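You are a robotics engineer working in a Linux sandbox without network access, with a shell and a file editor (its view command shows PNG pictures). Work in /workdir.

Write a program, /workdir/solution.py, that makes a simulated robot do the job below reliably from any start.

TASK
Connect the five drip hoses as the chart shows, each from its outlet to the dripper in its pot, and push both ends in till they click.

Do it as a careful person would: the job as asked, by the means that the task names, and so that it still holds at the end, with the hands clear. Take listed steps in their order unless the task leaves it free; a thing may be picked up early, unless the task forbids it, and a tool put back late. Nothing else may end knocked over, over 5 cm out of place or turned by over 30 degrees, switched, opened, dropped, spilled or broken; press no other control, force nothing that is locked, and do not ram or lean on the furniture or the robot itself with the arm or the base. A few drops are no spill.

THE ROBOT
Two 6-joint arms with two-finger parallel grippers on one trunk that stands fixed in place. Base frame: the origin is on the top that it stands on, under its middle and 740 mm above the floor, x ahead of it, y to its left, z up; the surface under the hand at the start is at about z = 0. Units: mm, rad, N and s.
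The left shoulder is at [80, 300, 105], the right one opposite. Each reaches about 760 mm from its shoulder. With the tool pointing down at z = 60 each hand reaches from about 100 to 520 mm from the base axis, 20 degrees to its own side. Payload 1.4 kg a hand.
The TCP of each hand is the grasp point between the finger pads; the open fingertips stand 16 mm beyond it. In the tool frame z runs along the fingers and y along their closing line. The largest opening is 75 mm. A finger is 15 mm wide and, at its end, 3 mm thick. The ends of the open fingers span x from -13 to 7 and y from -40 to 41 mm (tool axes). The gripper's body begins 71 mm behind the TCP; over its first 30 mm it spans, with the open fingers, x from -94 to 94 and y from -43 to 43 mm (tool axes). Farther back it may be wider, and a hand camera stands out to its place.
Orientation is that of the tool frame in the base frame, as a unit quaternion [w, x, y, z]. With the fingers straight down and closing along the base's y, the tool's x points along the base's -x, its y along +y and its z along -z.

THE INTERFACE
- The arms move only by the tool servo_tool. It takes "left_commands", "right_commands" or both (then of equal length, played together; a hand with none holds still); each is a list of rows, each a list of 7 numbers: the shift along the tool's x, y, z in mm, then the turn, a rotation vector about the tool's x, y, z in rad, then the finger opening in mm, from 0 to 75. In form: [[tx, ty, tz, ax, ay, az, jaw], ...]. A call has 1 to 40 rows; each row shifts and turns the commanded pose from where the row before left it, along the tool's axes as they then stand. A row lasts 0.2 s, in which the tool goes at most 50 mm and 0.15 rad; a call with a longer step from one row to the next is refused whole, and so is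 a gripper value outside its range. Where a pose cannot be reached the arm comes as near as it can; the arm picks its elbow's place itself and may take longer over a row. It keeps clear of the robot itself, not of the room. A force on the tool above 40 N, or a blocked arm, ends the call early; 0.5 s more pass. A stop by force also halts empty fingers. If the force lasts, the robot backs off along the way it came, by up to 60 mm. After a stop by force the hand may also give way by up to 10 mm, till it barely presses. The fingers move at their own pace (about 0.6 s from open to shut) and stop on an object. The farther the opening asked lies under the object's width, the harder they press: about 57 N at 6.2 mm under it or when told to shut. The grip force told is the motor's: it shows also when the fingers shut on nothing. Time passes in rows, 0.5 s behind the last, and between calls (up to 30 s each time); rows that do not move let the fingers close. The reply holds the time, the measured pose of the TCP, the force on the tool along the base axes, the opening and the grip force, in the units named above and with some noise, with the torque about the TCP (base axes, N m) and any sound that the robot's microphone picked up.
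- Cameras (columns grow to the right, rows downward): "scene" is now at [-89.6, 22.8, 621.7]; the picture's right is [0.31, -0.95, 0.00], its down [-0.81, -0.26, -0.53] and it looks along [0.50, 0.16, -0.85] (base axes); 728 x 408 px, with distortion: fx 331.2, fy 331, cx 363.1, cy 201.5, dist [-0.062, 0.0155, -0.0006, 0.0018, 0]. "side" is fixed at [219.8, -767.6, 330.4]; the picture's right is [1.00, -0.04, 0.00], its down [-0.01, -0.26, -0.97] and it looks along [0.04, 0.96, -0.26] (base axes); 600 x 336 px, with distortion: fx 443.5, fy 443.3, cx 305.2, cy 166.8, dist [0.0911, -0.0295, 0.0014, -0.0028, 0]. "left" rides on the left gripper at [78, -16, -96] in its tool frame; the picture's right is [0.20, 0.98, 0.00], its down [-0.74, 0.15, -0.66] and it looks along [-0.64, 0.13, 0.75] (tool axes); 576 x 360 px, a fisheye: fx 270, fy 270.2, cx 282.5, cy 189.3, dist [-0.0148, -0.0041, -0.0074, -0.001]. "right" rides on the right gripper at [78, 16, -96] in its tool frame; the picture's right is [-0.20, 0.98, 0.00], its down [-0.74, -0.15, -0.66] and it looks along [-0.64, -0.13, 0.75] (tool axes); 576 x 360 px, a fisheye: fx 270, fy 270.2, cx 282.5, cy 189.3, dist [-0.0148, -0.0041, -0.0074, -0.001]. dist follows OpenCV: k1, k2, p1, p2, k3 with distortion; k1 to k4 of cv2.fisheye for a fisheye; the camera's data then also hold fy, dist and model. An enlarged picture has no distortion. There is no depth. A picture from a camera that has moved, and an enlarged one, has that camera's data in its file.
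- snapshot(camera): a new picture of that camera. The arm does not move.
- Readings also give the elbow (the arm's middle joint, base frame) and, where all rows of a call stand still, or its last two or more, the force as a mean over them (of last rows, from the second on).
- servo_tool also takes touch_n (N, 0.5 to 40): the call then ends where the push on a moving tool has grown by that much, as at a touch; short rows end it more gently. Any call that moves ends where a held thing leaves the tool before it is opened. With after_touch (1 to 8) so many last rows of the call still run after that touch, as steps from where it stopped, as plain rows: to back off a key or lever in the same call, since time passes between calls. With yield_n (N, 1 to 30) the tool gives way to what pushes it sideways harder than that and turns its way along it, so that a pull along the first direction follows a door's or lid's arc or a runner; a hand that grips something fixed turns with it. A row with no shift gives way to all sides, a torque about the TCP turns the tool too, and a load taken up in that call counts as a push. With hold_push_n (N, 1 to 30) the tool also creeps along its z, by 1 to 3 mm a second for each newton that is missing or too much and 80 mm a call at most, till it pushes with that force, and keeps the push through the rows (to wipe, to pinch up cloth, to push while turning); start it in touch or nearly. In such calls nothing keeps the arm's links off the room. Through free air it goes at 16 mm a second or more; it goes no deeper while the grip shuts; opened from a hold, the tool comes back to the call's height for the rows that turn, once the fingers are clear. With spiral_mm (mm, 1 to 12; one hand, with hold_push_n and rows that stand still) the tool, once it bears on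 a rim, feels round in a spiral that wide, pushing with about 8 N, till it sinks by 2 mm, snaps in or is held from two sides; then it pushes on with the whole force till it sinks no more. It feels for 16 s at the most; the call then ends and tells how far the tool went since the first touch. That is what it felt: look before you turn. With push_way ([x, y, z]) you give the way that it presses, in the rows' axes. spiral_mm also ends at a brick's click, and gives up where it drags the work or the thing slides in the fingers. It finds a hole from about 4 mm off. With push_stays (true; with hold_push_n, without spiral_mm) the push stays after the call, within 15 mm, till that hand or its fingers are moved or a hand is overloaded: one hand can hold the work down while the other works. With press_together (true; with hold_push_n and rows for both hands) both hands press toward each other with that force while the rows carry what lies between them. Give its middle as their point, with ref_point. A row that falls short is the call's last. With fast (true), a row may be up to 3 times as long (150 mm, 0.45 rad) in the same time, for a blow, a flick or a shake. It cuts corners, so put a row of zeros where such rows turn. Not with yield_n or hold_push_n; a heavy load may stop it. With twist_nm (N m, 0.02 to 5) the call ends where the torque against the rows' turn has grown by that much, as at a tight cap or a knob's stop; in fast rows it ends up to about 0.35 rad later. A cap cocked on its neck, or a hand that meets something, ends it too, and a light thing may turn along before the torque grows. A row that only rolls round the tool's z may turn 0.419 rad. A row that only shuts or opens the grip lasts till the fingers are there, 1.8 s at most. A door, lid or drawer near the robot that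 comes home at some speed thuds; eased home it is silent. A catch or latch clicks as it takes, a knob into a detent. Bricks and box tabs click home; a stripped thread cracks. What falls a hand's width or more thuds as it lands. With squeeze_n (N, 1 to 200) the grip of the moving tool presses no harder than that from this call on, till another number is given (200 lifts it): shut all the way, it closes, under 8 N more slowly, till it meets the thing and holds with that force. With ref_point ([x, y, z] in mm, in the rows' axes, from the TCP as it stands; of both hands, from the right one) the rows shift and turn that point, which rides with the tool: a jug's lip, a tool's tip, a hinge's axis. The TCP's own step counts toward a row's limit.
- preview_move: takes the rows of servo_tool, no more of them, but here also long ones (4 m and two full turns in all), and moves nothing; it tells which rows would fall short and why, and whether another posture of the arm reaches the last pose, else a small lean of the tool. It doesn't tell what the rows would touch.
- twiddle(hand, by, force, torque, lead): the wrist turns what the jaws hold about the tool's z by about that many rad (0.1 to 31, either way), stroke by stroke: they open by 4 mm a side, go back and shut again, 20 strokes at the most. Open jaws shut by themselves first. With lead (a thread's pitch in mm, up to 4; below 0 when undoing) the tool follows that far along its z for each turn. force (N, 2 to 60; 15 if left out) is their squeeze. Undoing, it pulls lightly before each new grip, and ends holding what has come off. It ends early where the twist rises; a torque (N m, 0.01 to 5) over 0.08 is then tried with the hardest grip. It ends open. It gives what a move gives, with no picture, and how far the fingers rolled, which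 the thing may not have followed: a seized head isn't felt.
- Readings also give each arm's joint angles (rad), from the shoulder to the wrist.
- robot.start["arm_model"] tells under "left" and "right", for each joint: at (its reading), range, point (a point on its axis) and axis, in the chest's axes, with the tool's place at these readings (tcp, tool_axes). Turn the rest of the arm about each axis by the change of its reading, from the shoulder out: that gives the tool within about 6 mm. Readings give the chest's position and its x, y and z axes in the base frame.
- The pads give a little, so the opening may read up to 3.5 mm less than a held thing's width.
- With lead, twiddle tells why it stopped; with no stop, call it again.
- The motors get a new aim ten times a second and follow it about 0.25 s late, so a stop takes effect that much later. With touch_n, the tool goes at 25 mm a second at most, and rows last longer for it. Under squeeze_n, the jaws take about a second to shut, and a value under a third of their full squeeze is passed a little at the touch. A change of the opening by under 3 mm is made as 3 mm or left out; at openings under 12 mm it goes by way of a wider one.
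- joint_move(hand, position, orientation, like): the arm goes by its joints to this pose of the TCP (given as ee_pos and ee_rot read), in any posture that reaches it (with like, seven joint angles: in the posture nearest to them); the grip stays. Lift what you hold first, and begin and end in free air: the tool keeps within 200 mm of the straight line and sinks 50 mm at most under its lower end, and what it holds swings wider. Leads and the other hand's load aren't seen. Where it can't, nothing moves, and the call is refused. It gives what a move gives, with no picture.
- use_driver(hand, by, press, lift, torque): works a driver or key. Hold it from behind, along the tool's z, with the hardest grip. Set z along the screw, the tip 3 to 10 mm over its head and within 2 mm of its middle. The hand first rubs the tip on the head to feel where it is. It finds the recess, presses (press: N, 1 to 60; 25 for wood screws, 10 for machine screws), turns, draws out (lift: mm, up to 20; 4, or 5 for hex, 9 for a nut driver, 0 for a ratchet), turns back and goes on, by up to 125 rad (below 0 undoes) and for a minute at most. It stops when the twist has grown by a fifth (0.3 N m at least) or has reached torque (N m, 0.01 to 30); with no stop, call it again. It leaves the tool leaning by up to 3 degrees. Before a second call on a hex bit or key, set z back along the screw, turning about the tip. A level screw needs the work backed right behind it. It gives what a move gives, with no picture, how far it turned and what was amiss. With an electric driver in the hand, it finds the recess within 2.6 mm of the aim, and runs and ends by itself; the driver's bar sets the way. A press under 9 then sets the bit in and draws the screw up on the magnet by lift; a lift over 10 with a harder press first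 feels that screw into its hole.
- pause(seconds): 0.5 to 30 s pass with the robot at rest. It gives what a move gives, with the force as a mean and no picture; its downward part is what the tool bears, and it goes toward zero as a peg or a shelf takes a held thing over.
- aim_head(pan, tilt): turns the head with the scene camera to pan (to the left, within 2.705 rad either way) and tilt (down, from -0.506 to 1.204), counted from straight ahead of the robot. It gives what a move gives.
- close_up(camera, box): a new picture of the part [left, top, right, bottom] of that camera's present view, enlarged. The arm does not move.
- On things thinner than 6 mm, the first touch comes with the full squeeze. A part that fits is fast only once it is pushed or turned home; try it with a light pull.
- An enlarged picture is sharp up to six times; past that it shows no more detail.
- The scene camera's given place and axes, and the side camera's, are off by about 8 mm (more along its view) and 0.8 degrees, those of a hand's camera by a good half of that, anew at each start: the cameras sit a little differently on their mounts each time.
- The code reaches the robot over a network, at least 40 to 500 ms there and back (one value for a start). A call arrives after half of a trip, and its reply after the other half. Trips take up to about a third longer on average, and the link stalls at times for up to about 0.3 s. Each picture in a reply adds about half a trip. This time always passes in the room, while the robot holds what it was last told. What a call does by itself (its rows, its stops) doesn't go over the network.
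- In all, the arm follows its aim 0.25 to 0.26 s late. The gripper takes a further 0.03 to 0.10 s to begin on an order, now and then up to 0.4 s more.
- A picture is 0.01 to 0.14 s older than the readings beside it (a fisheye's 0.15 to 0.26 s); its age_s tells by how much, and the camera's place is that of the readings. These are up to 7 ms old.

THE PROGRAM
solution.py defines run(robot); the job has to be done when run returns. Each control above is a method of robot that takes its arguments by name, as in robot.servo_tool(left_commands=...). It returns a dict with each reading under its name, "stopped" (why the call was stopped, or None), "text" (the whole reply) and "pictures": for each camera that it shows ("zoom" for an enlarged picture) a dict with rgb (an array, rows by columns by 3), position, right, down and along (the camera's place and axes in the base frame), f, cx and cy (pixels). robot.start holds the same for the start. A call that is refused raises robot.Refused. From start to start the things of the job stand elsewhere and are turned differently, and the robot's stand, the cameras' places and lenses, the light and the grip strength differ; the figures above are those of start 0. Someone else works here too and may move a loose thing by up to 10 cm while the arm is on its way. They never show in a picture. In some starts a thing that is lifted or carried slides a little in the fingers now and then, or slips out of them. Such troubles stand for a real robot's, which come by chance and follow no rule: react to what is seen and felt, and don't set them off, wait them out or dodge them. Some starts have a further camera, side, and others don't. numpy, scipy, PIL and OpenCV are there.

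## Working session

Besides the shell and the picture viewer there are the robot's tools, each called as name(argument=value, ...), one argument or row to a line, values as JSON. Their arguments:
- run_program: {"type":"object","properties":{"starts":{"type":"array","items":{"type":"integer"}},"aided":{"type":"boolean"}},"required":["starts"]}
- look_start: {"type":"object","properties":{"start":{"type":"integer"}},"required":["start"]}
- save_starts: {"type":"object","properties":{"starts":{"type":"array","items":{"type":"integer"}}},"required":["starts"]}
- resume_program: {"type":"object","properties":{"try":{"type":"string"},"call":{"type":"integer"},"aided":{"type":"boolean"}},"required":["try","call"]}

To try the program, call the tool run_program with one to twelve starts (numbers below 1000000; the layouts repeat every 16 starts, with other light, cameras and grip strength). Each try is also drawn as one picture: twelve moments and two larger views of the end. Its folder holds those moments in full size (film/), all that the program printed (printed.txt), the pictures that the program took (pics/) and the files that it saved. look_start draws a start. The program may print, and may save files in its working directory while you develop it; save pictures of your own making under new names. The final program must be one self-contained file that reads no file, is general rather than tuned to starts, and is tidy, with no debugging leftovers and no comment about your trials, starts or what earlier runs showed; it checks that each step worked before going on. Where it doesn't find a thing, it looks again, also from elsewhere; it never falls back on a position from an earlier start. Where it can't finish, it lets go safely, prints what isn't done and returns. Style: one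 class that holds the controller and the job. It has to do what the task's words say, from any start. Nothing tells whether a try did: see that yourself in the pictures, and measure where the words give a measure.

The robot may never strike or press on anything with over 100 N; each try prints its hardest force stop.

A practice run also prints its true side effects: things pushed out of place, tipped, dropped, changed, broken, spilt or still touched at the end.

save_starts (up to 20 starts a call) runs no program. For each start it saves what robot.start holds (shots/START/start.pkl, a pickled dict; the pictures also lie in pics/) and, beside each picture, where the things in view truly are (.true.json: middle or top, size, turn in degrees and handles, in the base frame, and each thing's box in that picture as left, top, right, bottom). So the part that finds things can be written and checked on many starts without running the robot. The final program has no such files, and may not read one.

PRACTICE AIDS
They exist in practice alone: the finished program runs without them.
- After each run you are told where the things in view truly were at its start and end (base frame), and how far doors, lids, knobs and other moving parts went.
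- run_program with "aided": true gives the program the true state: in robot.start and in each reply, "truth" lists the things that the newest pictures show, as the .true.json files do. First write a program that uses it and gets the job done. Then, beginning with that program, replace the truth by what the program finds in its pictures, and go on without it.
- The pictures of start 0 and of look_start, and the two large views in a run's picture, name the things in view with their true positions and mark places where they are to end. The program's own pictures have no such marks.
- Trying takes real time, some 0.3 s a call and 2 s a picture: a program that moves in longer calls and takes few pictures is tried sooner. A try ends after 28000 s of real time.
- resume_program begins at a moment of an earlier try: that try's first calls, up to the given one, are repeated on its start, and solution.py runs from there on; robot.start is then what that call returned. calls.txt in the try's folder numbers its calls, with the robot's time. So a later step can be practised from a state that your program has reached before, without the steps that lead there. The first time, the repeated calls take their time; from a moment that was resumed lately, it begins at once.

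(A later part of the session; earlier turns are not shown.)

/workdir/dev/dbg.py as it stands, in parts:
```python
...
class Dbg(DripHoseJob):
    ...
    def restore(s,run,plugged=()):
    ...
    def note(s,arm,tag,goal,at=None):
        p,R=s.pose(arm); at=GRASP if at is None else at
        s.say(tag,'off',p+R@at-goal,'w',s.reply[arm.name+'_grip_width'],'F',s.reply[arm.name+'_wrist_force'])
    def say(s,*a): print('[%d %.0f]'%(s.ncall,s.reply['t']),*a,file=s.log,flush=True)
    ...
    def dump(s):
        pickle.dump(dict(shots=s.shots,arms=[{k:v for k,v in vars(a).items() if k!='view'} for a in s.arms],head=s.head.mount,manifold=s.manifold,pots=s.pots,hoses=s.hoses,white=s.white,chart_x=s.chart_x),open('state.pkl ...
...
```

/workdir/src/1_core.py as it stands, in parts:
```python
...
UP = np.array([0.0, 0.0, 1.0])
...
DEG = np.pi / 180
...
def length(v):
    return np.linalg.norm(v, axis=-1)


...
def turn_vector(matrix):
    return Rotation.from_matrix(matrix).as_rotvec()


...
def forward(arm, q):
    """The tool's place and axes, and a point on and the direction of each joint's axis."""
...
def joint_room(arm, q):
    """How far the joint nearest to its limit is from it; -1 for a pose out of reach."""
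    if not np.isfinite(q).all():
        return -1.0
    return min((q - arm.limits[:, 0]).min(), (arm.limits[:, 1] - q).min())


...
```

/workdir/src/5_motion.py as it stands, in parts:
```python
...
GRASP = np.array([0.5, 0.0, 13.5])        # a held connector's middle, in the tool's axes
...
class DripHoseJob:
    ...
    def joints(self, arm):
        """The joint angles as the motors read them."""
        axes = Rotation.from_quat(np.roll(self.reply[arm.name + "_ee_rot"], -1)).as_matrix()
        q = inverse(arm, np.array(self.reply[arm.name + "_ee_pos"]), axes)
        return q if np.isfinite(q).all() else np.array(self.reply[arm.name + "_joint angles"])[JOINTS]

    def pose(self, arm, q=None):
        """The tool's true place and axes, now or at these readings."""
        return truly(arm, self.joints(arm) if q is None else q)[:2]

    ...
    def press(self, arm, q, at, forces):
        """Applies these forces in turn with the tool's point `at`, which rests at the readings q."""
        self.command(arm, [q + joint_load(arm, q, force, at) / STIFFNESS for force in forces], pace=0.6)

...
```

```bash
cd /workdir; cat src/2_vision.py src/3_hoses.py
```

```text
# The things of the job.
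POT_HUES = {"red": 356, "orange": 22, "yellow": 45, "blue": 215, "purple": 275}
CHART_BARS = {"green": (0.22, 0.56, 0.32), "black": (0.22, 0.22, 0.24), "white": (1.0, 1.0, 1.0),
              "brown": (0.55, 0.37, 0.28), "grey": (0.68, 0.69, 0.74)}         # as parts of white
PITCH = 50.0
DIGIT_PITCH, DIGIT_Z, DIGIT_AHEAD = 49.5, 18.0, 21.0     # on the slope before the outlets
OUTLET_Z, DRIPPER_Z, RIM_Z, PLANT_Z = 44.0, 95.0, 78.0, 150.0
OUTLET_HEIGHT, DRIPPER_HEIGHT = 10.0, 20.3
POT_RADIUS, SOCKET_RADIUS, RING_RADIUS = 46.0, 9.5, 3.9


def view_of(picture):
    """A picture with its camera's data, as the functions below take it."""
    u, _, vt = np.linalg.svd(np.column_stack([picture[k] for k in ("right", "down", "along")]))
    return Bag(rgb=np.asarray(picture["rgb"], np.float32), axes=u @ vt,
               place=np.array(picture["position"], float),
               focal=np.array([picture["f"], picture.get("fy", picture["f"])]),
               centre=np.array([picture["cx"], picture["cy"]]),
               dist=picture.get("dist"), fisheye=picture.get("model") == "fisheye")


def placed(view, place, axes):
    return Bag(**{**vars(view), "place": place, "axes": axes})


def through_lens(view, xy):
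    """Where the lens puts what an ideal camera of its kind would show at xy."""
    if view.dist is None:
        return xy
    x, y, k = xy[..., 0], xy[..., 1], view.dist
    r2 = x * x + y * y
    if view.fisheye:
        r2 = np.minimum(r2, 1.7)
        return xy * (1 + r2 * (k[0] + r2 * (k[1] + r2 * (k[2] + r2 * k[3]))))[..., None]
    gain = 1 + r2 * (k[0] + r2 * (k[1] + r2 * k[4]))
    return np.stack([x * gain + 2 * k[2] * x * y + k[3] * (r2 + 2 * x * x),
                     y * gain + 2 * k[3] * x * y + k[2] * (r2 + 2 * y * y)], -1)


def project(view, points):
    seen = (np.asarray(points, float) - view.place) @ view.axes
    if view.fisheye:
        xy = unit(seen[..., :2]) * np.arctan2(length(seen[..., :2]), seen[..., 2])[..., None]
    else:
        xy = seen[..., :2] / np.maximum(seen[..., 2:], 1.0)
    return through_lens(view, xy) * view.focal + view.centre


def on_level(view, pixels, z):
    """The points at height z that these pixels show."""
    bent = (np.asarray(pixels, float) - view.centre) / view.focal
    xy = bent.copy()
    for _ in range(10):
        xy += bent - through_lens(view, xy)
    off = length(xy)[..., None]
    rays = np.concatenate([unit(xy) * np.sin(off), np.cos(off)] if view.fisheye
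                          else [xy, np.ones_like(off)], -1) @ view.axes.T
    return view.place + rays * ((z - view.place[2]) / rays[..., 2])[..., None]


def sample(image, pixels):
    """The image at these pixels, which come as rows by columns by 2; zero outside of it."""
    return cv2.remap(image, np.asarray(pixels, np.float32), None, cv2.INTER_LINEAR)


def blur(image, sigma):
    return cv2.GaussianBlur(image, (0, 0), sigma)


def disc(diameter):
    return cv2.getStructuringElement(cv2.MORPH_ELLIPSE, (int(diameter) | 1,) * 2)


def grid_round(middle, half, step):
    """Points of the level plane through `middle`: x grows with the row, y with the column."""
    half = np.broadcast_to(half, 2)
    x, y = (np.arange(-h, h + step / 2, step) for h in half)
    return middle + np.stack(np.meshgrid(x, y, [0.0], indexing="ij"), -1)[:, :, 0]


def peak_of(scores):
    return np.unravel_index(np.argmax(scores), scores.shape)


def white_of(rgb):
    soft = blur(rgb, 1.2)
    pale = soft.min(-1)
    return soft[pale >= np.percentile(pale, 98)].mean(0)


def pot_colour_masks(rgb, white):
    """For each pot colour, the pixels that have it."""
    hue, saturation, value = cv2.split(cv2.cvtColor(blur(rgb, 0.7) / white, cv2.COLOR_RGB2HSV))
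    off = np.abs((hue[..., None] - list(POT_HUES.values()) + 180) % 360 - 180)
    vivid = (saturation > 0.4) & (value > 0.3) & (off.min(-1) < 22)
    least = {"blue": 0.55, "yellow": 0.6, "orange": 0.6}
    return {name: vivid & (off.argmin(-1) == i) & (saturation > least.get(name, 0))
            for i, name in enumerate(POT_HUES)}


def blobs(mask, least, widest):
    """Each blob's window in the picture, its mask there, and the mask of a band round it."""
    count, labels, stats, _ = cv2.connectedComponentsWithStats(mask.astype(np.uint8))
    for i, (left, top, width, height, area) in enumerate(stats[1:], 1):
        inside = min(left, top, mask.shape[1] - left - width, mask.shape[0] - top - height) > 4
        if inside and area >= least and max(width, height) <= widest:
            window = np.s_[top - 5:top + height + 5, left - 5:left + width + 5]
            blob = (labels[window] == i).astype(np.uint8)
            yield window, blob > 0, cv2.dilate(blob, disc(9)) > cv2.dilate(blob, disc(5))


def middle_of(window, weights):
    rows, columns = np.mgrid[window]
    return np.array([(weights * columns).sum(), (weights * rows).sum()]) / weights.sum()


def digit_spots(view):
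    """The middles of white marks on black, as the manifold's digits are."""
    pale = blur(view.rgb, 0.6).min(-1)
    ground = cv2.morphologyEx(pale, cv2.MORPH_OPEN, disc(21))
    spots = []
    for window, blob, band in blobs((pale > 1.7 * ground + 15) & (ground < 100), 10, 70):
        bright, dark = np.percentile(pale[window][blob], 80), np.percentile(pale[window][band], 90)
        if bright > 100 and dark < 0.55 * bright:
            near = cv2.dilate(blob.astype(np.uint8), disc(5))
            spots.append(middle_of(window, near * np.maximum(pale[window] - dark, 0)))
    return np.reshape(spots, (-1, 2))


def icon_spots(view):
    """The middle of each pot icon of the chart that is in full view, by its colour."""
    white = white_of(view.rgb)
    pale = (view.rgb / white).min(-1)
    spots = {}
    for name, mask in pot_colour_masks(view.rgb, white).items():
        mask = cv2.morphologyEx(mask.astype(np.uint8), cv2.MORPH_OPEN, disc(5))
        found = [(blob.sum(), *middle_of(window, blob)) for window, blob, band in blobs(mask, 40, 90)
                 if np.percentile(pale[window][band], 15) > 0.65 and blob.mean() > 0.2]
        if found:
            spots[name] = np.array(max(found)[1:])
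    return spots


def read_chart(view):
    """The hose and the pot colour of each line of the chart from the top down, or None."""
    icons = icon_spots(view)
    if len(icons) < len(POT_HUES):
        return None
    pots = sorted(icons, key=lambda name: icons[name][1])
    pitches = np.gradient([icons[name][1] for name in pots])
    misfit = []
    for name, pitch in zip(pots, pitches):
        window = np.stack(np.meshgrid(np.linspace(-1.4, -0.9, 9), np.linspace(0, 0.45, 24)), -1)
        strip = sample(view.rgb, icons[name] + pitch * window).mean(1)
        paper = np.percentile(strip, 85, axis=0)
        bar = min((np.median(strip[i:i + 9], 0) for i in range(16)), key=np.sum) / paper
        misfit.append(length(bar - np.array(list(CHART_BARS.values()))))
    order = min(itertools.permutations(range(len(pots))),
                key=lambda order: np.array(misfit)[range(len(pots)), order].sum())
    if max(row[i] for row, i in zip(misfit, order)) > 0.35:
        return None
    return [(list(CHART_BARS)[i], pot) for i, pot in zip(order, pots)]


def digit_row(view):
    """The places of the manifold's five digits from left to right, or None."""
    spots = on_level(view, digit_spots(view), DIGIT_Z)
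    rows = []
    for first, last in itertools.permutations(spots, 2):
        if first[1] > last[1] and abs(length(last - first) - 4 * PITCH) < 14:
            gaps = length(np.linspace(first, last, 5)[:, None] - spots)
            if gaps.min(1).max() < 5:
                rows.append((gaps.min(1).sum(), spots[gaps.argmin(1)]))
    return min(rows, key=lambda row: row[0])[1] if rows else None


def match_digits(expected, spots, gate):
    """Pairs of digit number and pixel: within `gate`, or without one by the whole row's pattern."""
    if not len(spots):
        return []
    offsets = spots[None] - expected[:, None]
    if gate is None:
        gate = 0.35 * length(np.diff(expected, axis=0)).min()
        shift = min(offsets[2], key=lambda shift: length(offsets - shift).min(1).max())
        offsets = offsets - shift
        if length(offsets).min(1).max() > gate:
            return []
    return [(i, spots[gaps.argmin()]) for i, gaps in enumerate(length(offsets)) if gaps.min() <= gate]


def finger_tips(view, expected, behind):
    """The pixels of the two dark fingertips, which point from `behind` to about `expected`."""
    grey = blur(view.rgb.max(-1), 1.0)
    dark = (grey < 0.62 * np.percentile(grey, 70)).astype(np.uint8)
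    _, labels = cv2.connectedComponents(cv2.morphologyEx(dark, cv2.MORPH_OPEN, disc(5)))
    tips = []
    for tip, root in zip(expected, behind):
        pixels = np.argwhere(labels)[:, ::-1]
        if not len(pixels):
            return None
        column, row = pixels[length(pixels - root).argmin()]
        pixels = np.argwhere(labels == labels[row, column])[:, ::-1]
        pixels = pixels[length(pixels - tip) < 1.5 * length(tip - root)]
        ahead = pixels @ unit(tip - root)
        tips.append(pixels[ahead > ahead.max() - 3].mean(0))
    return np.array(tips)


def find_pot(views, white, name, middle, half):
    """The middle of that pot's rim and how much of the rim is seen, in a region of the table."""
    step = 2.0
    grid = grid_round(middle * FLAT + RIM_Z * UP, half, step)
    masks = [sample(pot_colour_masks(view.rgb, white)[name].astype(np.float32), project(view, grid))
             for view in views]
    radius = length(grid_round(np.zeros(3), POT_RADIUS + 8, step))
    rim, soil = np.abs(radius - POT_RADIUS + 2.5) < 2, radius < POT_RADIUS - 20
    scores = cv2.filter2D(np.max(masks, 0), -1, rim / rim.sum() - soil / soil.sum())
    return grid[peak_of(scores)], scores.max()


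def find_ring(view, guess, half):
    """The best place near `guess`, at its height, for a socket's white ring, and its score to 1."""
    step = 0.4
    grid = grid_round(guess, half + 8, step)
    pale = blur(sample(np.log(view.rgb.min(-1) + 20), project(view, grid)), 0.8)
    size = pale.shape[::-1]

    def at(offset):
        return cv2.warpAffine(pale, np.float32([[1, 0, -offset[1] / step], [0, 1, -offset[0] / step]]),
                              size, borderMode=cv2.BORDER_REPLICATE)

    scores = 0
    for out in level(np.arange(16) * np.pi / 8):
        ridge = at(out * RING_RADIUS) - np.maximum(at(out * 1.6), at(out * 6.6))
        scores = scores + np.clip(ridge / 0.25, -1, 1) / 16
    scores[length(grid - guess) > half] = -1
    return grid[peak_of(scores)], scores.max()


# Bounds on how a colour differs from the table's: in log red over blue, log green, log brightness.
TINTS = {"green": ((-0.3, 0.55), (0.2, 9), (-9, 0.2)),
         "black": ((0.02, 0.45), (-0.2, 0.16), (-9, -0.38)),
         "white": ((0.1, 0.5), (-0.15, 0.15), (0.15, 9)),
         "brown": ((0.45, 9), (-0.3, 0.09), (-9, 0.1)),
         "grey": ((0.09, 0.42), (-0.15, 0.15), (-0.36, 0.17)),
         "brass": ((0.55, 9), (0.1, 9), (-9, 9))}
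# A connector along its pin, from its middle: the hose's start, the body's two ends, the pin's tip.
TAIL, BODY_BACK, BODY_FRONT, PIN_TIP = -19.5, -13.5, 8.5, 19.5
BODY_RADIUS, PIN_RADIUS, HOSE_WIDTH, HOSE_LENGTH = 6.0, 3.0, 5.0, 416.0


def tint_maps(view, grid, bodies=()):
    """For each hose colour and for brass, how surely each point of a 1 mm grid has it.

    What lies behind the convex `bodies`, each given by its corners, is left out.
    """
    rgb = view.rgb.copy()
    for corners in bodies:
        if ((corners - view.place) @ view.axes[:, 2]).min() > 20:
            cv2.fillConvexPoly(rgb, cv2.convexHull(np.int32(project(view, corners))), (0, 0, 0))
    rgb = sample(rgb, project(view, grid))
    tints = np.log(rgb + 6) @ np.float32([[1, -0.5, 1 / 3], [0, 1, 1 / 3], [-1, -0.5, 1 / 3]])
    seen = cv2.erode((rgb.min(-1) > 0).astype(np.uint8), disc(3)) > 0
    if seen.sum() < 100:
        return {name: np.zeros(seen.shape, np.float32) for name in TINTS}
    table = np.median(tints[seen & (tints[..., 0] <= np.percentile(tints[seen, 0], 40))], 0)
    for _ in range(3):
        bare = np.float32(seen & (abs(tints - table) < (0.07, 0.06, 0.35)).all(-1))
        table = (blur(tints * bare[..., None], 14) + 0.01 * table) / (blur(bare, 14) + 0.01)[..., None]
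    tints = blur(tints - table, 0.6)
    maps = {}
    for name, bounds in TINTS.items():
        low, high = np.transpose(bounds)
        inside = (np.minimum(tints - low, high - tints) / (0.08, 0.08, 0.14)).min(-1)
        maps[name] = np.float32(seen * np.clip(inside + 0.5, 0, 1))
    return maps


def laid_on(image, x, y, azimuth, along, across):
    """An image of a 1 mm grid at points along and across each of several poses, a row for each."""
    x, y, azimuth = (np.reshape(value, (-1, 1)) for value in (x, y, azimuth))
    along, across = np.ravel(along), np.ravel(across)
    rows = x + along * np.cos(azimuth) - across * np.sin(azimuth)
    columns = y + along * np.sin(azimuth) + across * np.cos(azimuth)
    return sample(image, np.dstack([columns, rows]))


def end_stencil():
    """Points along and across a lying connector, and weights for its colour and for brass there."""
    along, across = np.meshgrid(np.arange(-30, 24, 1.5), np.arange(-11, 11.1, 1.375))
    off = abs(across)

    def share(first, last, inner, outer):
        mask = (along > first) & (along < last) & (off >= inner) & (off < outer)
        return mask / mask.sum()

    own = (0.35 * share(BODY_BACK, BODY_FRONT, 0, 3.5) + 0.35 * share(BODY_BACK, BODY_FRONT, 3.5, 6)
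           + 0.1 * share(-30, BODY_BACK, 0, 2.5) - 0.5 * share(-22, BODY_FRONT, 7.5, 12)
           - 0.3 * share(BODY_FRONT + 1, 24, 0, 8) - 0.1 * share(-30, TAIL, 4, 8))
    brass = 0.4 * share(BODY_FRONT, PIN_TIP - 2, 0, 3) - 0.4 * share(BODY_FRONT, 24, 5, 9)
    used = (own != 0) | (brass != 0)
    return along[used], across[used], own[used], brass[used]


def find_ends(maps, grid, colour):
    """The lying connectors of that colour, the surest first: middle, the pin's azimuth, score."""
    along, across, *weights = end_stencil()

    def best(poses):
        poses = np.array(list(itertools.product(*poses)))
        body, pin = (laid_on(maps[name], *poses.T, along, across) @ weight
                     for name, weight in zip((colour, "brass"), weights))
        scores = body + pin - 2 * np.maximum(0.14 - pin, 0)
        return (*poses[scores.argmax()], scores.max())

    thick = blur(maps[colour], 3.5) - 0.7 * blur(maps[colour], 9)
    near_brass = cv2.dilate(blur(maps["brass"], 2.5), disc(49)) > 0.25
    spots = np.argwhere((thick >= cv2.dilate(thick, disc(9))) & (thick > 0.22) & near_brass)
    ends = []
    for x, y in sorted(spots, key=lambda spot: -thick[tuple(spot)])[:40]:
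        azimuth, span = 0.0, np.pi
        for reach, count in ((7.5, 7), (2.0, 5), (0.6, 5)):
            steps = np.linspace(-reach, reach, count)
            x, y, azimuth, score = best((x + steps, y + steps, azimuth + np.linspace(-span, span, 25)))
            span = max(span / 12, 0.08)
        ends.append(Bag(middle=grid[0, 0] + (x, y, 0), azimuth=azimuth, score=score, colour=colour,
                        width=2 * BODY_RADIUS))
    kept = []
    for end in sorted(ends, key=lambda end: -end.score):
        if end.score > 0.6 and all(length(end.middle - other.middle) > 14 for other in kept):
            kept.append(end)
    return kept


def find_pieces(maps, grid, colour):
    """Straight pieces of that hose, about a centimetre apart: middle and azimuth."""
    alone = maps[colour] - 0.5 * np.max([maps[name] for name in maps if name != colour], 0)
    spots = np.argwhere(blur(maps[colour], 1.2) > 0.5)
    spots = spots[np.unique(spots // 10, axis=0, return_index=True)[1]][:400]
    core = np.meshgrid(np.arange(-14, 15, 2), (-0.6, 0.6))
    flanks = np.meshgrid(np.arange(-14, 15, 2), (-6, -4, 4, 6))
    asides, azimuths = np.meshgrid(np.arange(-4, 4.1, 0.67), np.arange(36) * np.pi / 36)
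    pieces = []
    for spot in spots:
        x, y = spot[0] - asides * np.sin(azimuths), spot[1] + asides * np.cos(azimuths)
        scores = (laid_on(alone, x, y, azimuths, *core).mean(1)
                  - laid_on(maps[colour], x, y, azimuths, *flanks).mean(1))
        i = scores.argmax()
        if scores[i] > 0.5:
            pieces.append(Bag(middle=grid[0, 0] + (x.flat[i], y.flat[i], 0), azimuth=azimuths.flat[i],
                              score=scores[i], colour=colour, width=HOSE_WIDTH))
    return pieces


def clutter(maps, grid, thing, behind):
    """How many mm² of other things lie where the fingers come down beside a connector or piece."""
    edge = thing.width / 2
    along, across = np.meshgrid(np.arange(-behind, 9), np.r_[-8:0, 1:9])
    pose = (*(thing.middle - grid[0, 0])[:2], thing.azimuth, along, across + np.sign(across) * (edge + 1.5))
    fringe = (thing.colour, "black", "grey")              # blur and shadow have these tints
    found = [laid_on(image, *pose) * (abs(across.ravel()) > (3 if name in fringe else 0))
             for name, image in maps.items()]
    return float((np.max(found, 0) > 0.6).sum())
```

```bash
cd /workdir; cat src/4_outlines.py; cat dev/mk.sh dev/dbg.py dev/x7.py dev/x8.py tmp/sum.sh tmp/show.py tmp/lib.py; ls runs | tail -12; nproc; free -g
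```

```text
def strokes(first, last, count):
    """A line as short strokes, each a pair of points."""
    points = np.linspace(first, last, count + 1)
    return np.stack([points[:-1], points[1:]], 1)


def socket_outline(eye, top, radius, height):
    """The strokes of an upright cylinder's edges as they show from `eye`."""
    toward = azimuth_of(eye - top)
    grazing = np.arccos(radius / length((eye - top) * FLAT))
    near = radius * level(toward + np.linspace(-grazing, grazing, 25))
    far = radius * level(toward + np.linspace(grazing, 2 * np.pi - grazing, 25))
    arcs = [np.stack([arc[:-1], arc[1:]], 1) for arc in (near, far, near - height * UP)]
    sides = [strokes(point - 0.5 * UP, point - (height - 0.5) * UP, 24) for point in near[[0, -1]]]
    return top + np.concatenate(arcs + sides)


def pin_outline(eye, tip, pin):
    """The strokes of a connector's pin and of its body's front as they show from `eye`."""
    across = unit(np.cross(pin, eye - tip))
    toward = np.cross(across, pin)
    long, wide = PIN_TIP - BODY_FRONT, PIN_RADIUS
    lines = [((long - 0.5, wide, 0), (2.2, wide, 0), 14), ((1.8, wide - 0.1, 0), (0.2, wide - 0.9, 0), 3),
             ((0, 0, 0), (0, wide - 1.2, 0), 4), ((long, 0, 3), (long, 5.8, 3), 9),
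             ((long + 0.3, 6.25, 0), (long + 3, 6.25, 0), 5)]
    half = np.concatenate([strokes(*line) for line in lines])
    return tip + np.concatenate([half, half * (1, -1, 1)]) @ np.array([-pin, across, toward])


def fit_outline(view, outline, spread):
    """The numbers, of about this spread, that lay `outline` on the picture's edges, and a score to 1.

    `outline` turns the numbers into strokes.
    """
    spread = np.array(spread, float)
    x, reach = np.zeros(len(spread)), 2.3 * spread
    for sigma, step in ((5.0, 6.0), (2.5, 2.2), (1.2, 0.8), (1.0, 0.3)):
        drawn = project(view, outline(x))
        middles, normals = drawn.mean(1), unit(drawn[:, 1] - drawn[:, 0]) @ [[0, 1], [-1, 0]]
        effects = np.array([((project(view, outline(x + nudge)).mean(1) - middles) * normals).sum(1)
                            for nudge in np.diag(spread) / 10]) * 10 / spread[:, None]
        steps = step / np.percentile(abs(effects), 85, axis=1)
        ranges = [np.arange(-n, n + 1) * size for n, size in zip(np.round(reach / steps), steps)]
        changes = np.array(list(itertools.product(*ranges)))
        moves = changes @ effects
        offsets = np.arange(-abs(moves).max() - sigma, abs(moves).max() + sigma + 1, 0.5)
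        profiles = sample(blur(view.rgb, sigma), middles[:, None] + offsets[:, None] * normals[:, None])
        rise = length(np.gradient(profiles, axis=1)) * 4 * sigma / (profiles.mean((1, 2))[:, None] + 30)
        edges = np.float32(rise / (rise + 0.2) * (profiles.min(-1) > 0))
        scores = edges[np.arange(len(edges)), np.int32((moves - offsets[0]) * 2 + 0.5)].mean(1)
        best = np.argmax(scores - 0.006 * (((x + changes) / spread) ** 2).sum(1))
        x, reach = x + changes[best], np.minimum(1.6 * steps, 2.3 * spread)
    return x, scores[best]


def fit_pin(view, tip, pin):
    """The shift of a held pin's tip, as its parts across and along the view, its direction, a score."""
    ways = axes_from(tip - view.place, pin).T
    x, score = fit_outline(view, lambda x: pin_outline(view.place, tip + x[:3] @ ways, unit(pin + x[3] * ways[1])),
                           (2.5, 1.0, 2.0, 0.04))
    return x[:2] @ ways[:2], x[2] * ways[2], unit(pin + x[3] * ways[1]), score


def fit_socket(view, top, height, slack=1.0):
    """The shift of a socket's top, as its parts across and along the view, and a score."""
    ways = axes_from(top - view.place, UP).T
    x, score = fit_outline(view, lambda x: socket_outline(view.place, top + x @ ways, SOCKET_RADIUS, height),
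                           np.array([1.2, 1.2, 2.8]) * slack)
    return x[:2] @ ways[:2], x[2] * ways[2], score


def find_socket(view, guess, height):
    """The top of a socket that is within a centimetre of `guess`, seen from above, and a score."""
    rings = sorted((find_ring(view, guess + rise * UP, 13) for rise in (-8, -4, 0, 4, 8)),
                   key=lambda ring: -ring[1])
    starts = [view.place + unit(ring - view.place) * length(guess - view.place) for ring, _ in rings[:2]]
    fits = [(start, *fit_socket(view, start, height, 1.7)) for start in starts + [guess]]
    start, across, along, score = max(fits, key=lambda fit: fit[3])
    return start + across + along, score
#!/bin/bash
cd /workdir; if [ $# -gt 0 ]; then cat src/*.py dev/dbg.py "$@" > solution.py; else cat src/*.py | grep -v '#D$' > solution.py; fi; python3 -m py_compile solution.py


# ---------------- development only ----------------
import pickle,time,traceback
np.set_printoptions(precision=1,suppress=True,linewidth=170)
class Dbg(DripHoseJob):
    def __init__(s,robot):
        s.log=open('log.txt','w'); s.shots=[]; s.T={}; s.ncall=0
        class P:
            start=robot.start; Refused=robot.Refused
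            def __getattr__(_,n):
                def f(**k):
                    r=getattr(robot,n)(**k); s.ncall+=1
                    if r.get('stopped') or r.get('heard'): s.say('!!',n,r.get('stopped'),r.get('heard'))
                    if 'truth' in r and r.get('pictures'): s.truth=r['truth']
                    return r
                return f
        if 'left' not in robot.start.get('pictures',{}) or 'arm_model' not in robot.start:
            d=pickle.load(open('/workdir/shots/0/start.pkl','rb')); robot.start['arm_model']=d['arm_model']; robot.start['pictures']=d['pictures']
            if 'left_ee_pos' not in robot.start: r=robot.pause(seconds=.5); robot.start.update({k:v for k,v in r.items() if k!='pictures'})
            robot.start['chest position']=robot.start.get('chest position',d['chest position'])
        super().__init__(P())
    def restore(s,run,plugged=()):
        S=pickle.load(open(f'/workdir/runs/{run}/state.pkl','rb'))
        for a,b in zip(s.arms,S['arms']): vars(a).update({k:b[k] for k in ('shift','bias','sag','mount','eye','gaze')})
        s.head.mount=S['head']; s.manifold=S['manifold']; s.pots=S['pots']; s.hoses=S['hoses']; s.white=S['white']; s.chart_x=S['chart_x']
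        for h in s.hoses:
            for k in h.sockets: k.plugged=k.name in plugged
        for a in s.arms:
            if abs(s.joints(a)-PARKED).max()<.05: a.command=PARKED; a.parked=True
        s.aim_head()
        for a in s.arms: s.take(a)
    def note(s,arm,tag,goal,at=None):
        p,R=s.pose(arm); at=GRASP if at is None else at
        s.say(tag,'off',p+R@at-goal,'w',s.reply[arm.name+'_grip_width'],'F',s.reply[arm.name+'_wrist_force'])
    def say(s,*a): print('[%d %.0f]'%(s.ncall,s.reply['t']),*a,file=s.log,flush=True)
    def take(s,camera,box=None):
        v,q=super().take(camera,box); c=s.corrected(camera,v,q)
        s.shots.append(dict(n=s.ncall,cam=camera.name,zoom=box is not None,raw={k:x for k,x in vars(v).items() if k!='rgb'},q=q,place=c.place,axes=c.axes,tool=None if q is None else s.pose(camera,q),truth=getattr(s,'truth',None),tag=getattr(s,'tag','')))
        return v,q
    def adjust(s,*a):
        pickle.dump((a[0],[(c.name,vars(v),q) for c,v,q in a[1]],[(f[0].name,vars(f[1]),*f[2:]) for f in a[2]]),open('adjust.pkl','wb')) if getattr(s,'keep',0) else 0
        t=time.process_time(); super().adjust(*a); s.say('adjust %.1fs'%(time.process_time()-t),'head',s.head.mount[:3],s.head.mount[3:]/DEG,'manifold',s.manifold.place)
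        for m in s.arms: s.say(m.name,m.shift,m.bias/DEG,m.sag*1000,m.mount[:3],m.mount[3:]/DEG)
    def dump(s):
        pickle.dump(dict(shots=s.shots,arms=[{k:v for k,v in vars(a).items() if k!='view'} for a in s.arms],head=s.head.mount,manifold=s.manifold,pots=s.pots,hoses=s.hoses,white=s.white,chart_x=s.chart_x),open('state.pkl','wb'))
    def conns(s,colour=None): return [t for t in s.truth if t['name'].endswith('connector') and (colour is None or t['name'].startswith(colour))]
def run(robot):
    g=Dbg(robot)
    try: g.run()
    except Exception: g.say(traceback.format_exc()); print(traceback.format_exc()[-300:])
    g.dump()
def run(robot):
    g=Dbg(robot)
    try:
        g.restore('031_start109'); L,arm=g.arms; k=g.hoses[0].sockets[0]; arm.jaw=0; k.place=np.array([376.,80,42]); p,R=g.pose(arm); hold=p+R@GRASP; S=hold-21*UP; g.say(S)
        g.travel(L,g.solve(L,S-125*level(-68*DEG)+45*UP,plugging(-68*DEG,LEAN-10*DEG),GRASP),jaw=75,rest=1)
        def pics(t): g.tag='p '+t; g.look(L,S+18*UP+27*CUBE); g.look(arm,S+12*UP+20*CUBE); g.note(arm,t,hold)
        q=g.joints(arm); pics('0')
        for f in (14,22,26,30,34):
            g.press(arm,q,GRASP,[-f*UP]); pics(str(f))
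        g.relax(arm); pics('relax'); g.command(arm,[arm.command],jaw=20,rest=2); pics('open')
    except Exception: g.say(traceback.format_exc()); print(traceback.format_exc()[-300:])
    g.dump()
#!/bin/bash
# short summary of runs matching $1
for r in /workdir/runs/$1*; do echo "## $(basename $r)"; python3 - $r/log.txt <<'P'
import sys,re
out=''
for l in open(sys.argv[1]):
    m=re.match(r'\[(\d+) (\d+)\] (.*)',l)
    if not m: out+='\n'+l.rstrip()[:150]; continue
    t=re.sub(r' +',' ',m[3])
    if t.startswith('=='): out+='\n[%s %s] %s |'%(m[1],m[2],re.sub(r'\.\d* ?',' ',t[3:]).replace(' 6 ]',']').replace('PLUG ',''))
    elif t.startswith('worked'): out+=' w'+re.findall(r'-?[\d.]+',t)[2]
    elif t.startswith('push'): last=t.split()[1]
    elif t.startswith('!!') and 'None snap' in t: out+=' SNAP@'+str(int(last)+4 if 'last' in dir() else 14); last=10
    elif t.startswith(('FAIL','!!','Trace','NOTE')): out+=' [%s] '%m[1]+t[:110]
print(out[1:], '\nend',m[1] if m else '',m[2] if m else '')
P
done
exec(open('/workdir/tmp/lib.py').read())
# usage: show.py run cols width tag1,tag2 [slice]
r=sorted(glob.glob('/workdir/runs/'+sys.argv[1]+'*'))[-1]; S=load_run(r); tags=sys.argv[4].split(','); W=int(sys.argv[3]); ims=[]
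L=[s for s in S['shots'] if any(s['tag'].startswith(t) for t in tags)]
if len(sys.argv)>5: L=eval('L['+sys.argv[5]+']')
for s in L:
    im=cv2.imread(s['file']); k=W/im.shape[1]; im=cv2.resize(im,None,fx=k,fy=k,interpolation=cv2.INTER_AREA)
    if s['cam']!='scene': im=im[::-1,::-1].copy()
    cv2.putText(im,'%d %s'%(s['n'],s['tag']),(3,14),0,.45,(0,255,255),1); ims.append(im)
sheet(ims,int(sys.argv[2]))
import glob,json,pickle,sys,time
exec(compile(''.join(open(f).read() for f in sorted(glob.glob('/workdir/src/*.py'))),'SRC','exec'))
np.set_printoptions(precision=2,suppress=True,linewidth=170)
def lv(path):
    p=json.load(open(path[:-4]+'.json')); p['rgb']=cv2.imread(path)[...,::-1]; return view_of(p)
def bgr(v): return np.clip(getattr(v,'rgb',v),0,255).astype(np.uint8)[...,::-1].copy()
def mark(im,p,c=(0,0,255),s=9):
    for u in np.reshape(p,(-1,2)): cv2.drawMarker(im,tuple(int(round(x)) for x in u),c,0,s)
def sheet(ims,cols,out='/workdir/tmp/a.png',scale=1):
    h=max(i.shape[0] for i in ims); w=max(i.shape[1] for i in ims); M=np.zeros((-(-len(ims)//cols)*h,cols*w,3),np.uint8)
    for k,i in enumerate(ims): M[k//cols*h:,k%cols*w:][:i.shape[0],:i.shape[1]]=i
    cv2.imwrite(out,cv2.resize(M,None,fx=scale,fy=scale,interpolation=cv2.INTER_AREA if scale<1 else cv2.INTER_LINEAR))
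import os
def load_run(d):
    S=pickle.load(open(d+'/state.pkl','rb'))
    fs=[f for f in sorted(glob.glob(d+'/pics/*.png')) if '/000_' not in f]
    js=[json.load(open(f[:-4]+'.json')) for f in fs]; k=0
    for s in S['shots']:
        while not(np.allclose(js[k]['position'],s['raw']['place'],atol=.11) and abs(js[k]['f']-s['raw']['focal'][0])<.2 and abs(js[k]['cx']-s['raw']['centre'][0])<.2): k+=1
        s['file']=fs[k]; k+=1
    return S
def sv(s): return Bag(**{**s['raw'],'place':s['place'],'axes':s['axes'],'rgb':cv2.imread(s['file'])[...,::-1].astype(np.float32)})
def job_of(S):
    class R_: pass
    r=R_(); r.start=pickle.load(open('/workdir/shots/0/start.pkl','rb')); g=DripHoseJob(r)
    for a,b in zip(g.arms,S['arms']): vars(a).update(b)
    g.head.mount=S['head']; g.manifold=S['manifold']; g.pots=S['pots']; g.hoses=S['hoses']; g.white=S['white']; g.chart_x=S['chart_x']; return g
def true_ends(T):
    out=[]
    for t in T:
        if t['name'].endswith('connector'):
            col=t['name'].split()[0]; hs=[x for x in T if x['name']==col+' drip hose']; cc=np.array(t['centre'])
            if not hs: continue
            e=min(hs[0]['corners'],key=lambda k:np.linalg.norm(k-cc)); dd=unit((cc-e)*FLAT); a=np.radians(t['yaw'])
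            out.append((col,cc,max([level(a+k*np.pi/2) for k in range(4)],key=lambda v:v@dd)))
    return out
RUNS=['019_start4','020_start17','020_start18','020_start53','020_start90','020_start109','020_start126','022_start35','023_start71','023_start144','023_start156']
023_start71
024_start53
025_start53
026_start53
027_start109
028_start126
028_start167
029_start53
030_start53
031_start109
031_start126
032_start109
2
               total        used        free      shared  buff/cache   available
Mem:               3           0           3           0           0           3
Swap:              0           0           0
```

View /workdir/start0/pics/000_scene.png

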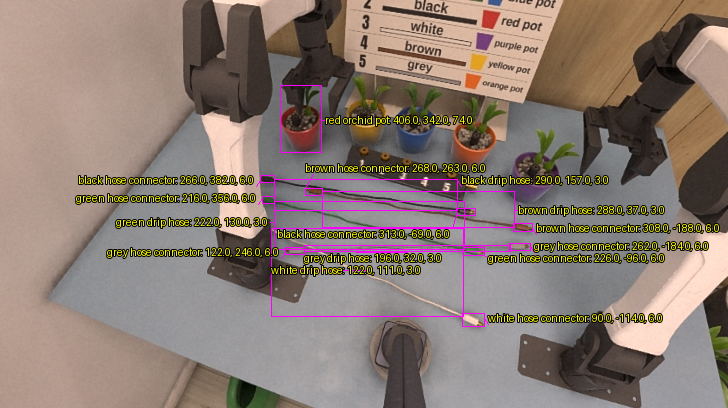

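```bash
cd /workdir; tmp/sum.sh 031 | cut -c1-200 | head -70; grep -E "push|pivoted|worked|!!|==" runs/031_start109/log.txt | cut -c1-120 | head -90
```

```text
## 031_start109
[61 95] green right outlet 1 [ 249 -326] 10 | w-3.1 [97] !! servo_tool stopped in row 1 (right hand): the arm was blocked; the commanded pose is now the measured one N [97] FAIL the right arm stopped:
[105 164] grey left outlet 5 [218 184] -10 | w-5.1 SNAP@22
[147 227] grey right the orange pot [ 208 -280] 10 | w-4.6 SNAP@30
[185 288] black left outlet 2 [308 245] -10 | w-2.4 w-2.7 w-0.3 w-2.9 w-3.1 SNAP@38
[268 408] brown left outlet 4 [246 247] -10 | w-2.4 w-3.4 [309] !! servo_tool stopped in row 1 (left hand): the arm was blocked; the commanded pose is now the measured one No [309] FAIL the left arm s
[317 483] white right outlet 3 [ 209 -383] 10 | w-4.7 SNAP@22
[359 546] white right the purple pot [111 51] 10 | w0.2 w-3.4 SNAP@30
[405 617] green left MOVE [191 71] 12 [140 84] 117 |
[426 649] green left outlet 1 [141 83] -10 | w16.2 [466] FAIL the pin is not to be seen in the fingers [475] Traceback (most recent call last):
  File "solution.py", line 1362, in run
    try: g.run()
         ~~~~~^^
  File "solution.py", line 1305, in run
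    if all(socket.plugged for hose in self.hoses for socket in hose.sockets) or not self.step():
                                                                                    ~~~~~~~~~^^
  File "solution.py", line 1298, in step
    self.withdraw(arm)
    ~~~~~~~~~~~~~^^^^^
  File "solution.py", line 1271, in withdraw
    self.lay_down(arm, arm.held.place, arm.held.axes)
    ~~~~~~~~~~~~~^^^^^^^^^^^^^^^^^^^^^^^^^^^^^^^^^^^^
  File "solution.py", line 1151, in lay_down
    self.glide(arm, place + 70 * UP, axes, GRASP)
    ~~~~~~~~~~^^^^^^^^^^^^^^^^^^^^^^^^^^^^^^^^^^^
  File "solution.py", line 694, in glide
    self.follow(arm, [self.solve(arm, start + (point - start) * t, turn(twist * t) @ now, at)
    ~~~~~~~~~~~^^^^^^^^^^^^^^^^^^^^^^^^^^^^^^^^^^^^^^^^^^^^^^^^^^^^^^^^^^^^^^^^^^^^^^^^^^^^^^
                      for t in np.arange(1, count + 1) / count], **how)
                      ^^^^^^^^^^^^^^^^^^^^^^^^^^^^^^^^^^^^^^^^^^^^^^^^^
  File "solution.py", line 685, in follow
    self.command(arm, [q + FRICTION * np.tanh((q - last) / 0.005)
    ~~~~~~~~~~~~^^^^^^^^^^^^^^^^^^^^^^^^^^^^^^^^^^^^^^^^^^^^^^^^^
                       for q, last in zip(path, before)], **how)
                       ^^^^^^^^^^^^^^^^^^^^^^^^^^^^^^^^^^^^^^^^^
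  File "solution.py", line 662, in command
    raise RuntimeError("a pose is out of reach")
RuntimeError: a pose is out of reach
 
end  
## 031_start126
[61 98] black right outlet 2 [ 401 -268] 10 | w-4.4 SNAP@22
[99 164] green right outlet 1 [ 263 -147] 20 | w-2.3 w-3.9 SNAP@30
[146 239] green left the blue pot [223 301] -10 | w3.4 w-0.8 w-1. w-4.3 [202] !! servo_tool stopped in row 2 (left hand): the arm was blocked; the commanded pose is now the measured one No [202] FAIL 
[210 343] brown right outlet 4 [ 324 -146] 10 | w0.2 w-4.8 SNAP@26
[260 417] brown left the yellow pot [281 303] -10 | w-3.8 SNAP@30
[302 483] grey left outlet 5 [215 246] -10 | w-3.2 SNAP@22
[344 548] grey right the orange pot [ 219 -215] 10 | w-3.5 SNAP@30
[382 610] white left outlet 3 [253 174] -10 | w-2.9 w-3.7 SNAP@34
[428 684] white right the purple pot [ 244 -275] 10 | w-3.1 SNAP@34
[469 747] black left MOVE [335 13] 12 [185 -80] -147 | [487] Traceback (most recent call last):
  File "solution.py", line 1362, in run
    try: g.run()
         ~~~~~^^
  File "solution.py", line 1305, in run
    if all(socket.plugged for hose in self.hoses for socket in hose.sockets) or not self.step():
                                                                                    ~~~~~~~~~^^
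  File "solution.py", line 1298, in step
    self.withdraw(arm)
    ~~~~~~~~~~~~~^^^^^
  File "solution.py", line 1267, in withdraw
    self.glide(arm, place + 110 * back + 70 * UP)
    ~~~~~~~~~~^^^^^^^^^^^^^^^^^^^^^^^^^^^^^^^^^^^
  File "solution.py", line 694, in glide
    self.follow(arm, [self.solve(arm, start + (point - start) * t, turn(twist * t) @ now, at)
    ~~~~~~~~~~~^^^^^^^^^^^^^^^^^^^^^^^^^^^^^^^^^^^^^^^^^^^^^^^^^^^^^^^^^^^^^^^^^^^^^^^^^^^^^^
                      for t in np.arange(1, count + 1) / count], **how)
                      ^^^^^^^^^^^^^^^^^^^^^^^^^^^^^^^^^^^^^^^^^^^^^^^^^
  File "solution.py", line 685, in follow
    self.command(arm, [q + FRICTION * np.tanh((q - last) / 0.005)
[61 95] == green right PLUG outlet 1 [ 249.3 -326.3    6. ] 10
[85 138] worked off [-0.7  0.8 -3.1] w 11.2 F [-1.1, -0.7, -0.6]
[88 143] pivoted off [-0.9 -1.9 -0.4] w 26.2 F [-3.7, -4.4, -2.0]
[91 147] push 14 off [-2.3 -1.4 -2.1] w 11.2 F [-0.4, -0.3, 12.2]
[92 148] push 18 off [-2.2 -2.1 -3.3] w 11.2 F [0.7, 1.6, 17.3]
[93 149] push 22 off [-3.1 -3.5 -4.6] w 11.2 F [-1.5, 0.2, 19.3]
[94 150] push 26 off [-4.5 -5.  -7.4] w 11.2 F [-0.9, 0.1, 23.6]
[95 151] push 30 off [ -4.8  -5.9 -12.1] w 11.2 F [0.0, -0.2, 27.7]
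[96 152] push 34 off [ -5.4  -6.3 -13.5] w 11.2 F [-0.7, 1.5, 31.0]
[97 152] !! servo_tool stopped in row 1 (right hand): the arm was blocked; the commanded pose is now the measured one No
[105 164] == grey left PLUG outlet 5 [218.  184.9   6. ] -10
[130 204] worked off [-2.8 -2.2 -5.1] w 10.9 F [1.7, 0.5, -0.3]
[133 209] pivoted off [-4.8  0.7 -0.7] w 25.8 F [-5.7, 7.9, -2.7]
[136 213] push 14 off [-8.9  0.5 -5. ] w 11.2 F [-1.1, 0.6, 12.9]
[137 214] push 18 off [-9.7  1.3 -6. ] w 11.2 F [1.4, -1.0, 17.0]
[138 214] !! servo_tool None snap
[138 215] push 22 off [-10.1   1.6 -10.9] w 11.2 F [-1.6, 3.7, 17.6]
[147 227] == grey right PLUG the orange pot [ 208.3 -280.5    6. ] 10
[167 265] worked off [-1.4  0.4 -4.6] w 11.2 F [0.3, 0.8, 0.8]
[170 270] pivoted off [-1.4 -0.9 -0.9] w 26.2 F [-5.1, -1.4, -3.3]
[173 274] push 14 off [-2.6 -1.5 -2.7] w 11.2 F [1.6, 0.6, 13.6]
[174 275] push 18 off [-4.2 -2.2 -4.3] w 11.2 F [-0.2, -0.7, 16.5]
[175 276] push 22 off [-4.9 -2.4 -6.3] w 11.2 F [-0.9, 1.4, 19.7]
[176 277] push 26 off [ -6.4  -2.9 -11.4] w 11.2 F [0.0, 0.1, 23.3]
[177 277] !! servo_tool None snap
[177 278] push 30 off [ -6.7  -3.3 -16.4] w 11.2 F [0.7, 0.9, 25.7]
[185 288] == black left PLUG outlet 2 [308.3 245.2   6. ] -10
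[205 324] worked off [-1.9 -1.5 -2.4] w 10.9 F [0.6, 0.1, -0.9]
[215 338] worked off [-0.9  0.1 -2.7] w 10.9 F [0.1, -1.1, 0.2]
[226 353] worked off [-3.1  1.9 -0.3] w 10.9 F [-0.4, 1.9, 0.1]
[241 371] worked off [-1.   0.3 -2.9] w 10.9 F [0.7, -0.5, 0.8]
[248 382] worked off [-0.9  0.4 -3.1] w 10.9 F [-1.9, 1.4, 1.0]
[251 387] pivoted off [-2.3  1.3  0.4] w 25.8 F [-3.8, 3.6, -2.0]
[254 391] push 14 off [-4.8  1.1 -3.7] w 11.2 F [-0.1, -2.0, 12.8]
[255 392] push 18 off [-5.6  1.5 -5.2] w 11.2 F [0.8, -2.3, 16.0]
[256 393] push 22 off [-7.5  2.3 -7.1] w 11.2 F [0.8, -1.6, 18.1]
[257 394] push 26 off [-8.3  3.1 -9.8] w 11.2 F [1.3, -1.8, 20.2]
[258 395] push 30 off [ -8.9   3.6 -13.7] w 11.2 F [2.5, -2.1, 24.4]
[259 396] push 34 off [ -9.2   3.8 -14.3] w 11.2 F [2.0, -3.2, 27.2]
[260 396] !! servo_tool None snap
[260 397] push 38 off [-10.2   4.1 -19.2] w 10.9 F [1.3, -2.5, 30.6]
[268 408] == brown left PLUG outlet 4 [246.7 247.    6. ] -10
[291 448] worked off [-0.7 -0.5 -2.4] w 10.9 F [0.7, -1.7, 0.6]
[297 458] worked off [-0.5  0.3 -3.4] w 10.9 F [1.0, 0.5, -0.3]
[300 463] pivoted off [-2.5  1.6  0.5] w 25.8 F [-3.2, 4.0, -2.1]
[303 467] push 14 off [-4.6  2.4 -2.2] w 11.2 F [-0.1, -1.0, 13.4]
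[304 468] push 18 off [-5.6  2.9 -3.5] w 11.2 F [1.3, -2.4, 17.3]
[305 469] push 22 off [-6.5  3.5 -4.8] w 11.2 F [-1.0, 2.0, 17.8]
[306 470] push 26 off [-7.9  4.8 -7.2] w 11.2 F [-2.1, 0.0, 22.2]
[307 470] push 30 off [ -8.7   5.2 -12.4] w 11.2 F [-0.3, 1.0, 24.8]
[308 471] push 34 off [ -9.9   5.1 -14. ] w 11.2 F [1.4, -2.4, 29.3]
[309 471] !! servo_tool stopped in row 1 (left hand): the arm was blocked; the commanded pose is now the measured one No
[317 483] == white right PLUG outlet 3 [ 209.6 -383.2    6. ] 10
[342 525] worked off [-1.3  1.3 -4.7] w 11.2 F [-1.4, -0.5, 2.1]
[345 530] pivoted off [-0.7 -1.  -0.2] w 26.2 F [-3.0, -2.8, -1.0]
[348 534] push 14 off [-1.6 -2.1 -2.5] w 11.2 F [-1.2, 1.6, 12.8]
[349 535] push 18 off [-2.6 -3.3 -4.1] w 11.2 F [-1.1, -0.8, 16.0]
[350 535] !! servo_tool None snap
[350 536] push 22 off [-3.2 -4.2 -8.8] w 11.2 F [1.4, 0.9, 18.5]
[359 546] == white right PLUG the purple pot [111.2  51.    6. ] 10
[380 583] worked off [ 1.3 -0.4  0.2] w 10.9 F [-0.5, -0.2, -0.9]
[387 594] worked off [-1.3  0.3 -3.4] w 10.9 F [-1.0, -0.8, -1.4]
[390 600] pivoted off [-1.6  0.4 -2.1] w 25.8 F [-4.5, -1.6, -3.5]
[393 604] push 14 off [-2.2 -1.  -4.4] w 11.2 F [0.1, 0.4, 10.3]
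[394 605] push 18 off [-3.1 -0.7 -5.3] w 11.2 F [0.7, -0.1, 16.4]
[395 606] push 22 off [-3.8 -1.9 -8.5] w 11.2 F [1.1, 0.2, 17.9]
[396 606] push 26 off [ -6.   -1.6 -11.8] w 11.2 F [1.1, -0.2, 22.0]
[397 606] !! servo_tool None snap
[397 608] push 30 off [ -6.4  -2.1 -15. ] w 11.2 F [2.1, -0.4, 21.2]
[405 617] == green left MOVE [191.3  71.2   6. ] 12.0 [140.   84.5   6. ] 117
[426 649] == green left PLUG outlet 1 [141.3  83.3   6. ] -10
[464 700] worked off [13.3 -3.6 16.2] w 11.2 F [0.2, 1.5, 0.8]
```

```bash
cd /workdir; cat runs/032_start109/log.txt | cut -c1-140; ls runs/031_start109 | head -20; sed -n 85,100p runs/031_start109/calls.txt | cut -c1-250
```

```text
[4 147] [374.4  81.5  40.9]
[7 152] 0 off [-0.   0.1  0.1] w 11.2 F [-2.0, -3.0, 0.4]
[10 154] 14 off [-1.8 -0.4 -3.3] w 11.2 F [-2.0, -2.8, 12.2]
[13 157] 22 off [-3.3 -1.8 -5.7] w 11.2 F [-1.3, -0.6, 20.9]
[16 158] 26 off [-4.4 -3.6 -8.7] w 11.2 F [-0.8, -0.7, 24.0]
[19 160] 30 off [ -4.9  -4.1 -13.1] w 11.2 F [-2.0, -1.6, 25.6]
[22 162] 34 off [ -5.3  -4.7 -14.1] w 11.2 F [-0.9, -0.7, 30.3]
[25 165] relax off [-0.3 -6.4 36.8] w 10.9 F [4.7, 4.1, -10.6]
[28 167] open off [ 21.4  23.8 118.4] w 20.1 F [0.0, -1.5, -1.1]
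calls.txt
film
film.png
log.txt
pics
printed.txt
solution.py
state.pkl
85 137.9 s servo_tool
86 138.9 s servo_tool
87 140.4 s servo_tool
88 143.2 s servo_tool
89 143.5 s close_up
90 145.6 s servo_tool
91 146.9 s servo_tool
92 147.8 s servo_tool
93 148.8 s servo_tool
94 149.7 s servo_tool
95 150.7 s servo_tool
96 151.6 s servo_tool
97 152.9 s servo_tool
98 153.8 s servo_tool
99 155.4 s servo_tool
100 156.9 s servo_tool
```

```bash
cd /workdir; cat > dev/x9.py <<'E'
def run(robot):
    g=Dbg(robot)
    try:
        g.restore('031_start109'); L,arm=g.arms; arm.jaw=0; p,R=g.pose(arm); hold=p+R@GRASP
        q=g.joints(arm)
        for f in (14,22,26,30,34):
            g.press(arm,q,GRASP,[-f*UP]); g.note(arm,str(f),hold)
            a,A=forward(arm,arm.command)[:2]; b,B=forward(arm,g.joints(arm))[:2]
            g.say('lag',a-b,length(turn_vector(A.T@B))/DEG,(arm.command-g.joints(arm))*1000,joint_room(arm,arm.command),(g.joints(arm)-q)*1000,g.reply['right_ft_torque'])
        print(g.reply['text'][:200])
        for i in range(3):
            g.reply=g.robot.pause(seconds=.6); g.note(arm,'pause',hold)
        print(g.reply['text'][:200])
        g.press(arm,q,GRASP,[-30*UP]); g.note(arm,'30',hold)
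        print(g.reply['text'][:200])
    except Exception: g.say(traceback.format_exc()); print(traceback.format_exc()[-300:])
    g.dump()
E
dev/mk.sh dev/x9.py
```

```text
(no output)
```

resume_program(
  try="031_start109",
  call=90,
  aided=true,
)

```text
start 109: the program ran to its end; ended at 154 s after 9 calls; force stops 0; side effects: dl green hose b is still touched; dl green hose is still touched; picture: runs/033_start109/film.png
truly, at the start (base frame, mm): green drip hose middle [206.0, -104.0, 3.0]; green hose connector middle [174.0, 120.0, 6.0], turned -168.0 degrees; green hose connector middle [242.0, -327.0, 6.0], turned -169.0 degrees; black drip hose middle [302.0, 18.0, 3.0]; black hose connector middle [306.0, 245.0, 6.0], turned 178.0 degrees; black hose connector middle [299.0, -208.0, 6.0], turned 178.0 degrees; white drip hose middle [155.0, -162.0, 3.0]; white hose connector middle [108.0, 59.0, 6.0], turned -169.0 degrees; white hose connector middle [201.0, -384.0, 6.0], turned -169.0 degrees; brown drip hose middle [242.0, 21.0, 3.0]; brown hose connector middle [243.0, 246.0, 6.0], turned 173.0 degrees; brown hose connector middle [285.0, -198.0, 6.0], turned -163.0 degrees; grey drip hose middle [205.0, -41.0, 4.0]; grey hose connector middle [214.0, 185.0, 6.0], turned -178.0 degrees; grey hose connector middle [203.0, -266.0, 6.0], turned -171.0 degrees; purple orchid pot middle [407.0, -272.0, 74.0], turned -95.0 degrees
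truly, at the end (base frame, mm): green drip hose middle [286.0, 73.0, 30.0]; green hose connector middle [173.0, 118.0, 6.0], turned 166.0 degrees; green hose connector middle [369.0, 83.0, 58.0], turned -170.0 degrees; black drip hose middle [302.0, 18.0, 3.0]; black hose connector middle [306.0, 245.0, 6.0], turned 178.0 degrees; black hose connector middle [299.0, -208.0, 6.0], turned 179.0 degrees; white drip hose middle [155.0, -162.0, 3.0]; white hose connector middle [108.0, 59.0, 6.0], turned -169.0 degrees; white hose connector middle [201.0, -384.0, 6.0], turned -169.0 degrees; brown drip hose middle [242.0, 21.0, 3.0]; brown hose connector middle [243.0, 246.0, 6.0], turned 176.0 degrees; brown hose connector middle [285.0, -198.0, 6.0], turned -161.0 degrees; grey drip hose middle [211.0, -40.0, 5.0]; grey hose connector middle [214.0, 185.0, 6.0], turned 179.0 degrees; grey hose connector middle [203.0, -266.0, 6.0], turned -173.0 degrees; drip manifold middle [364.0, -28.0, 22.0], turned -88.0 degrees
^^^^^^^^^^^^^^^^^^^^^^^^^^^^^^^^^^^^^^^^^^^^^
  File "solution.py", line 680, in command
    raise RuntimeError(f"the {arm.name} arm stopped: {self.reply['stopped']}")
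RuntimeError: the right arm stopped: stopped in row 1 (right hand): the arm was blocked; the commanded pose is now the measured one
```

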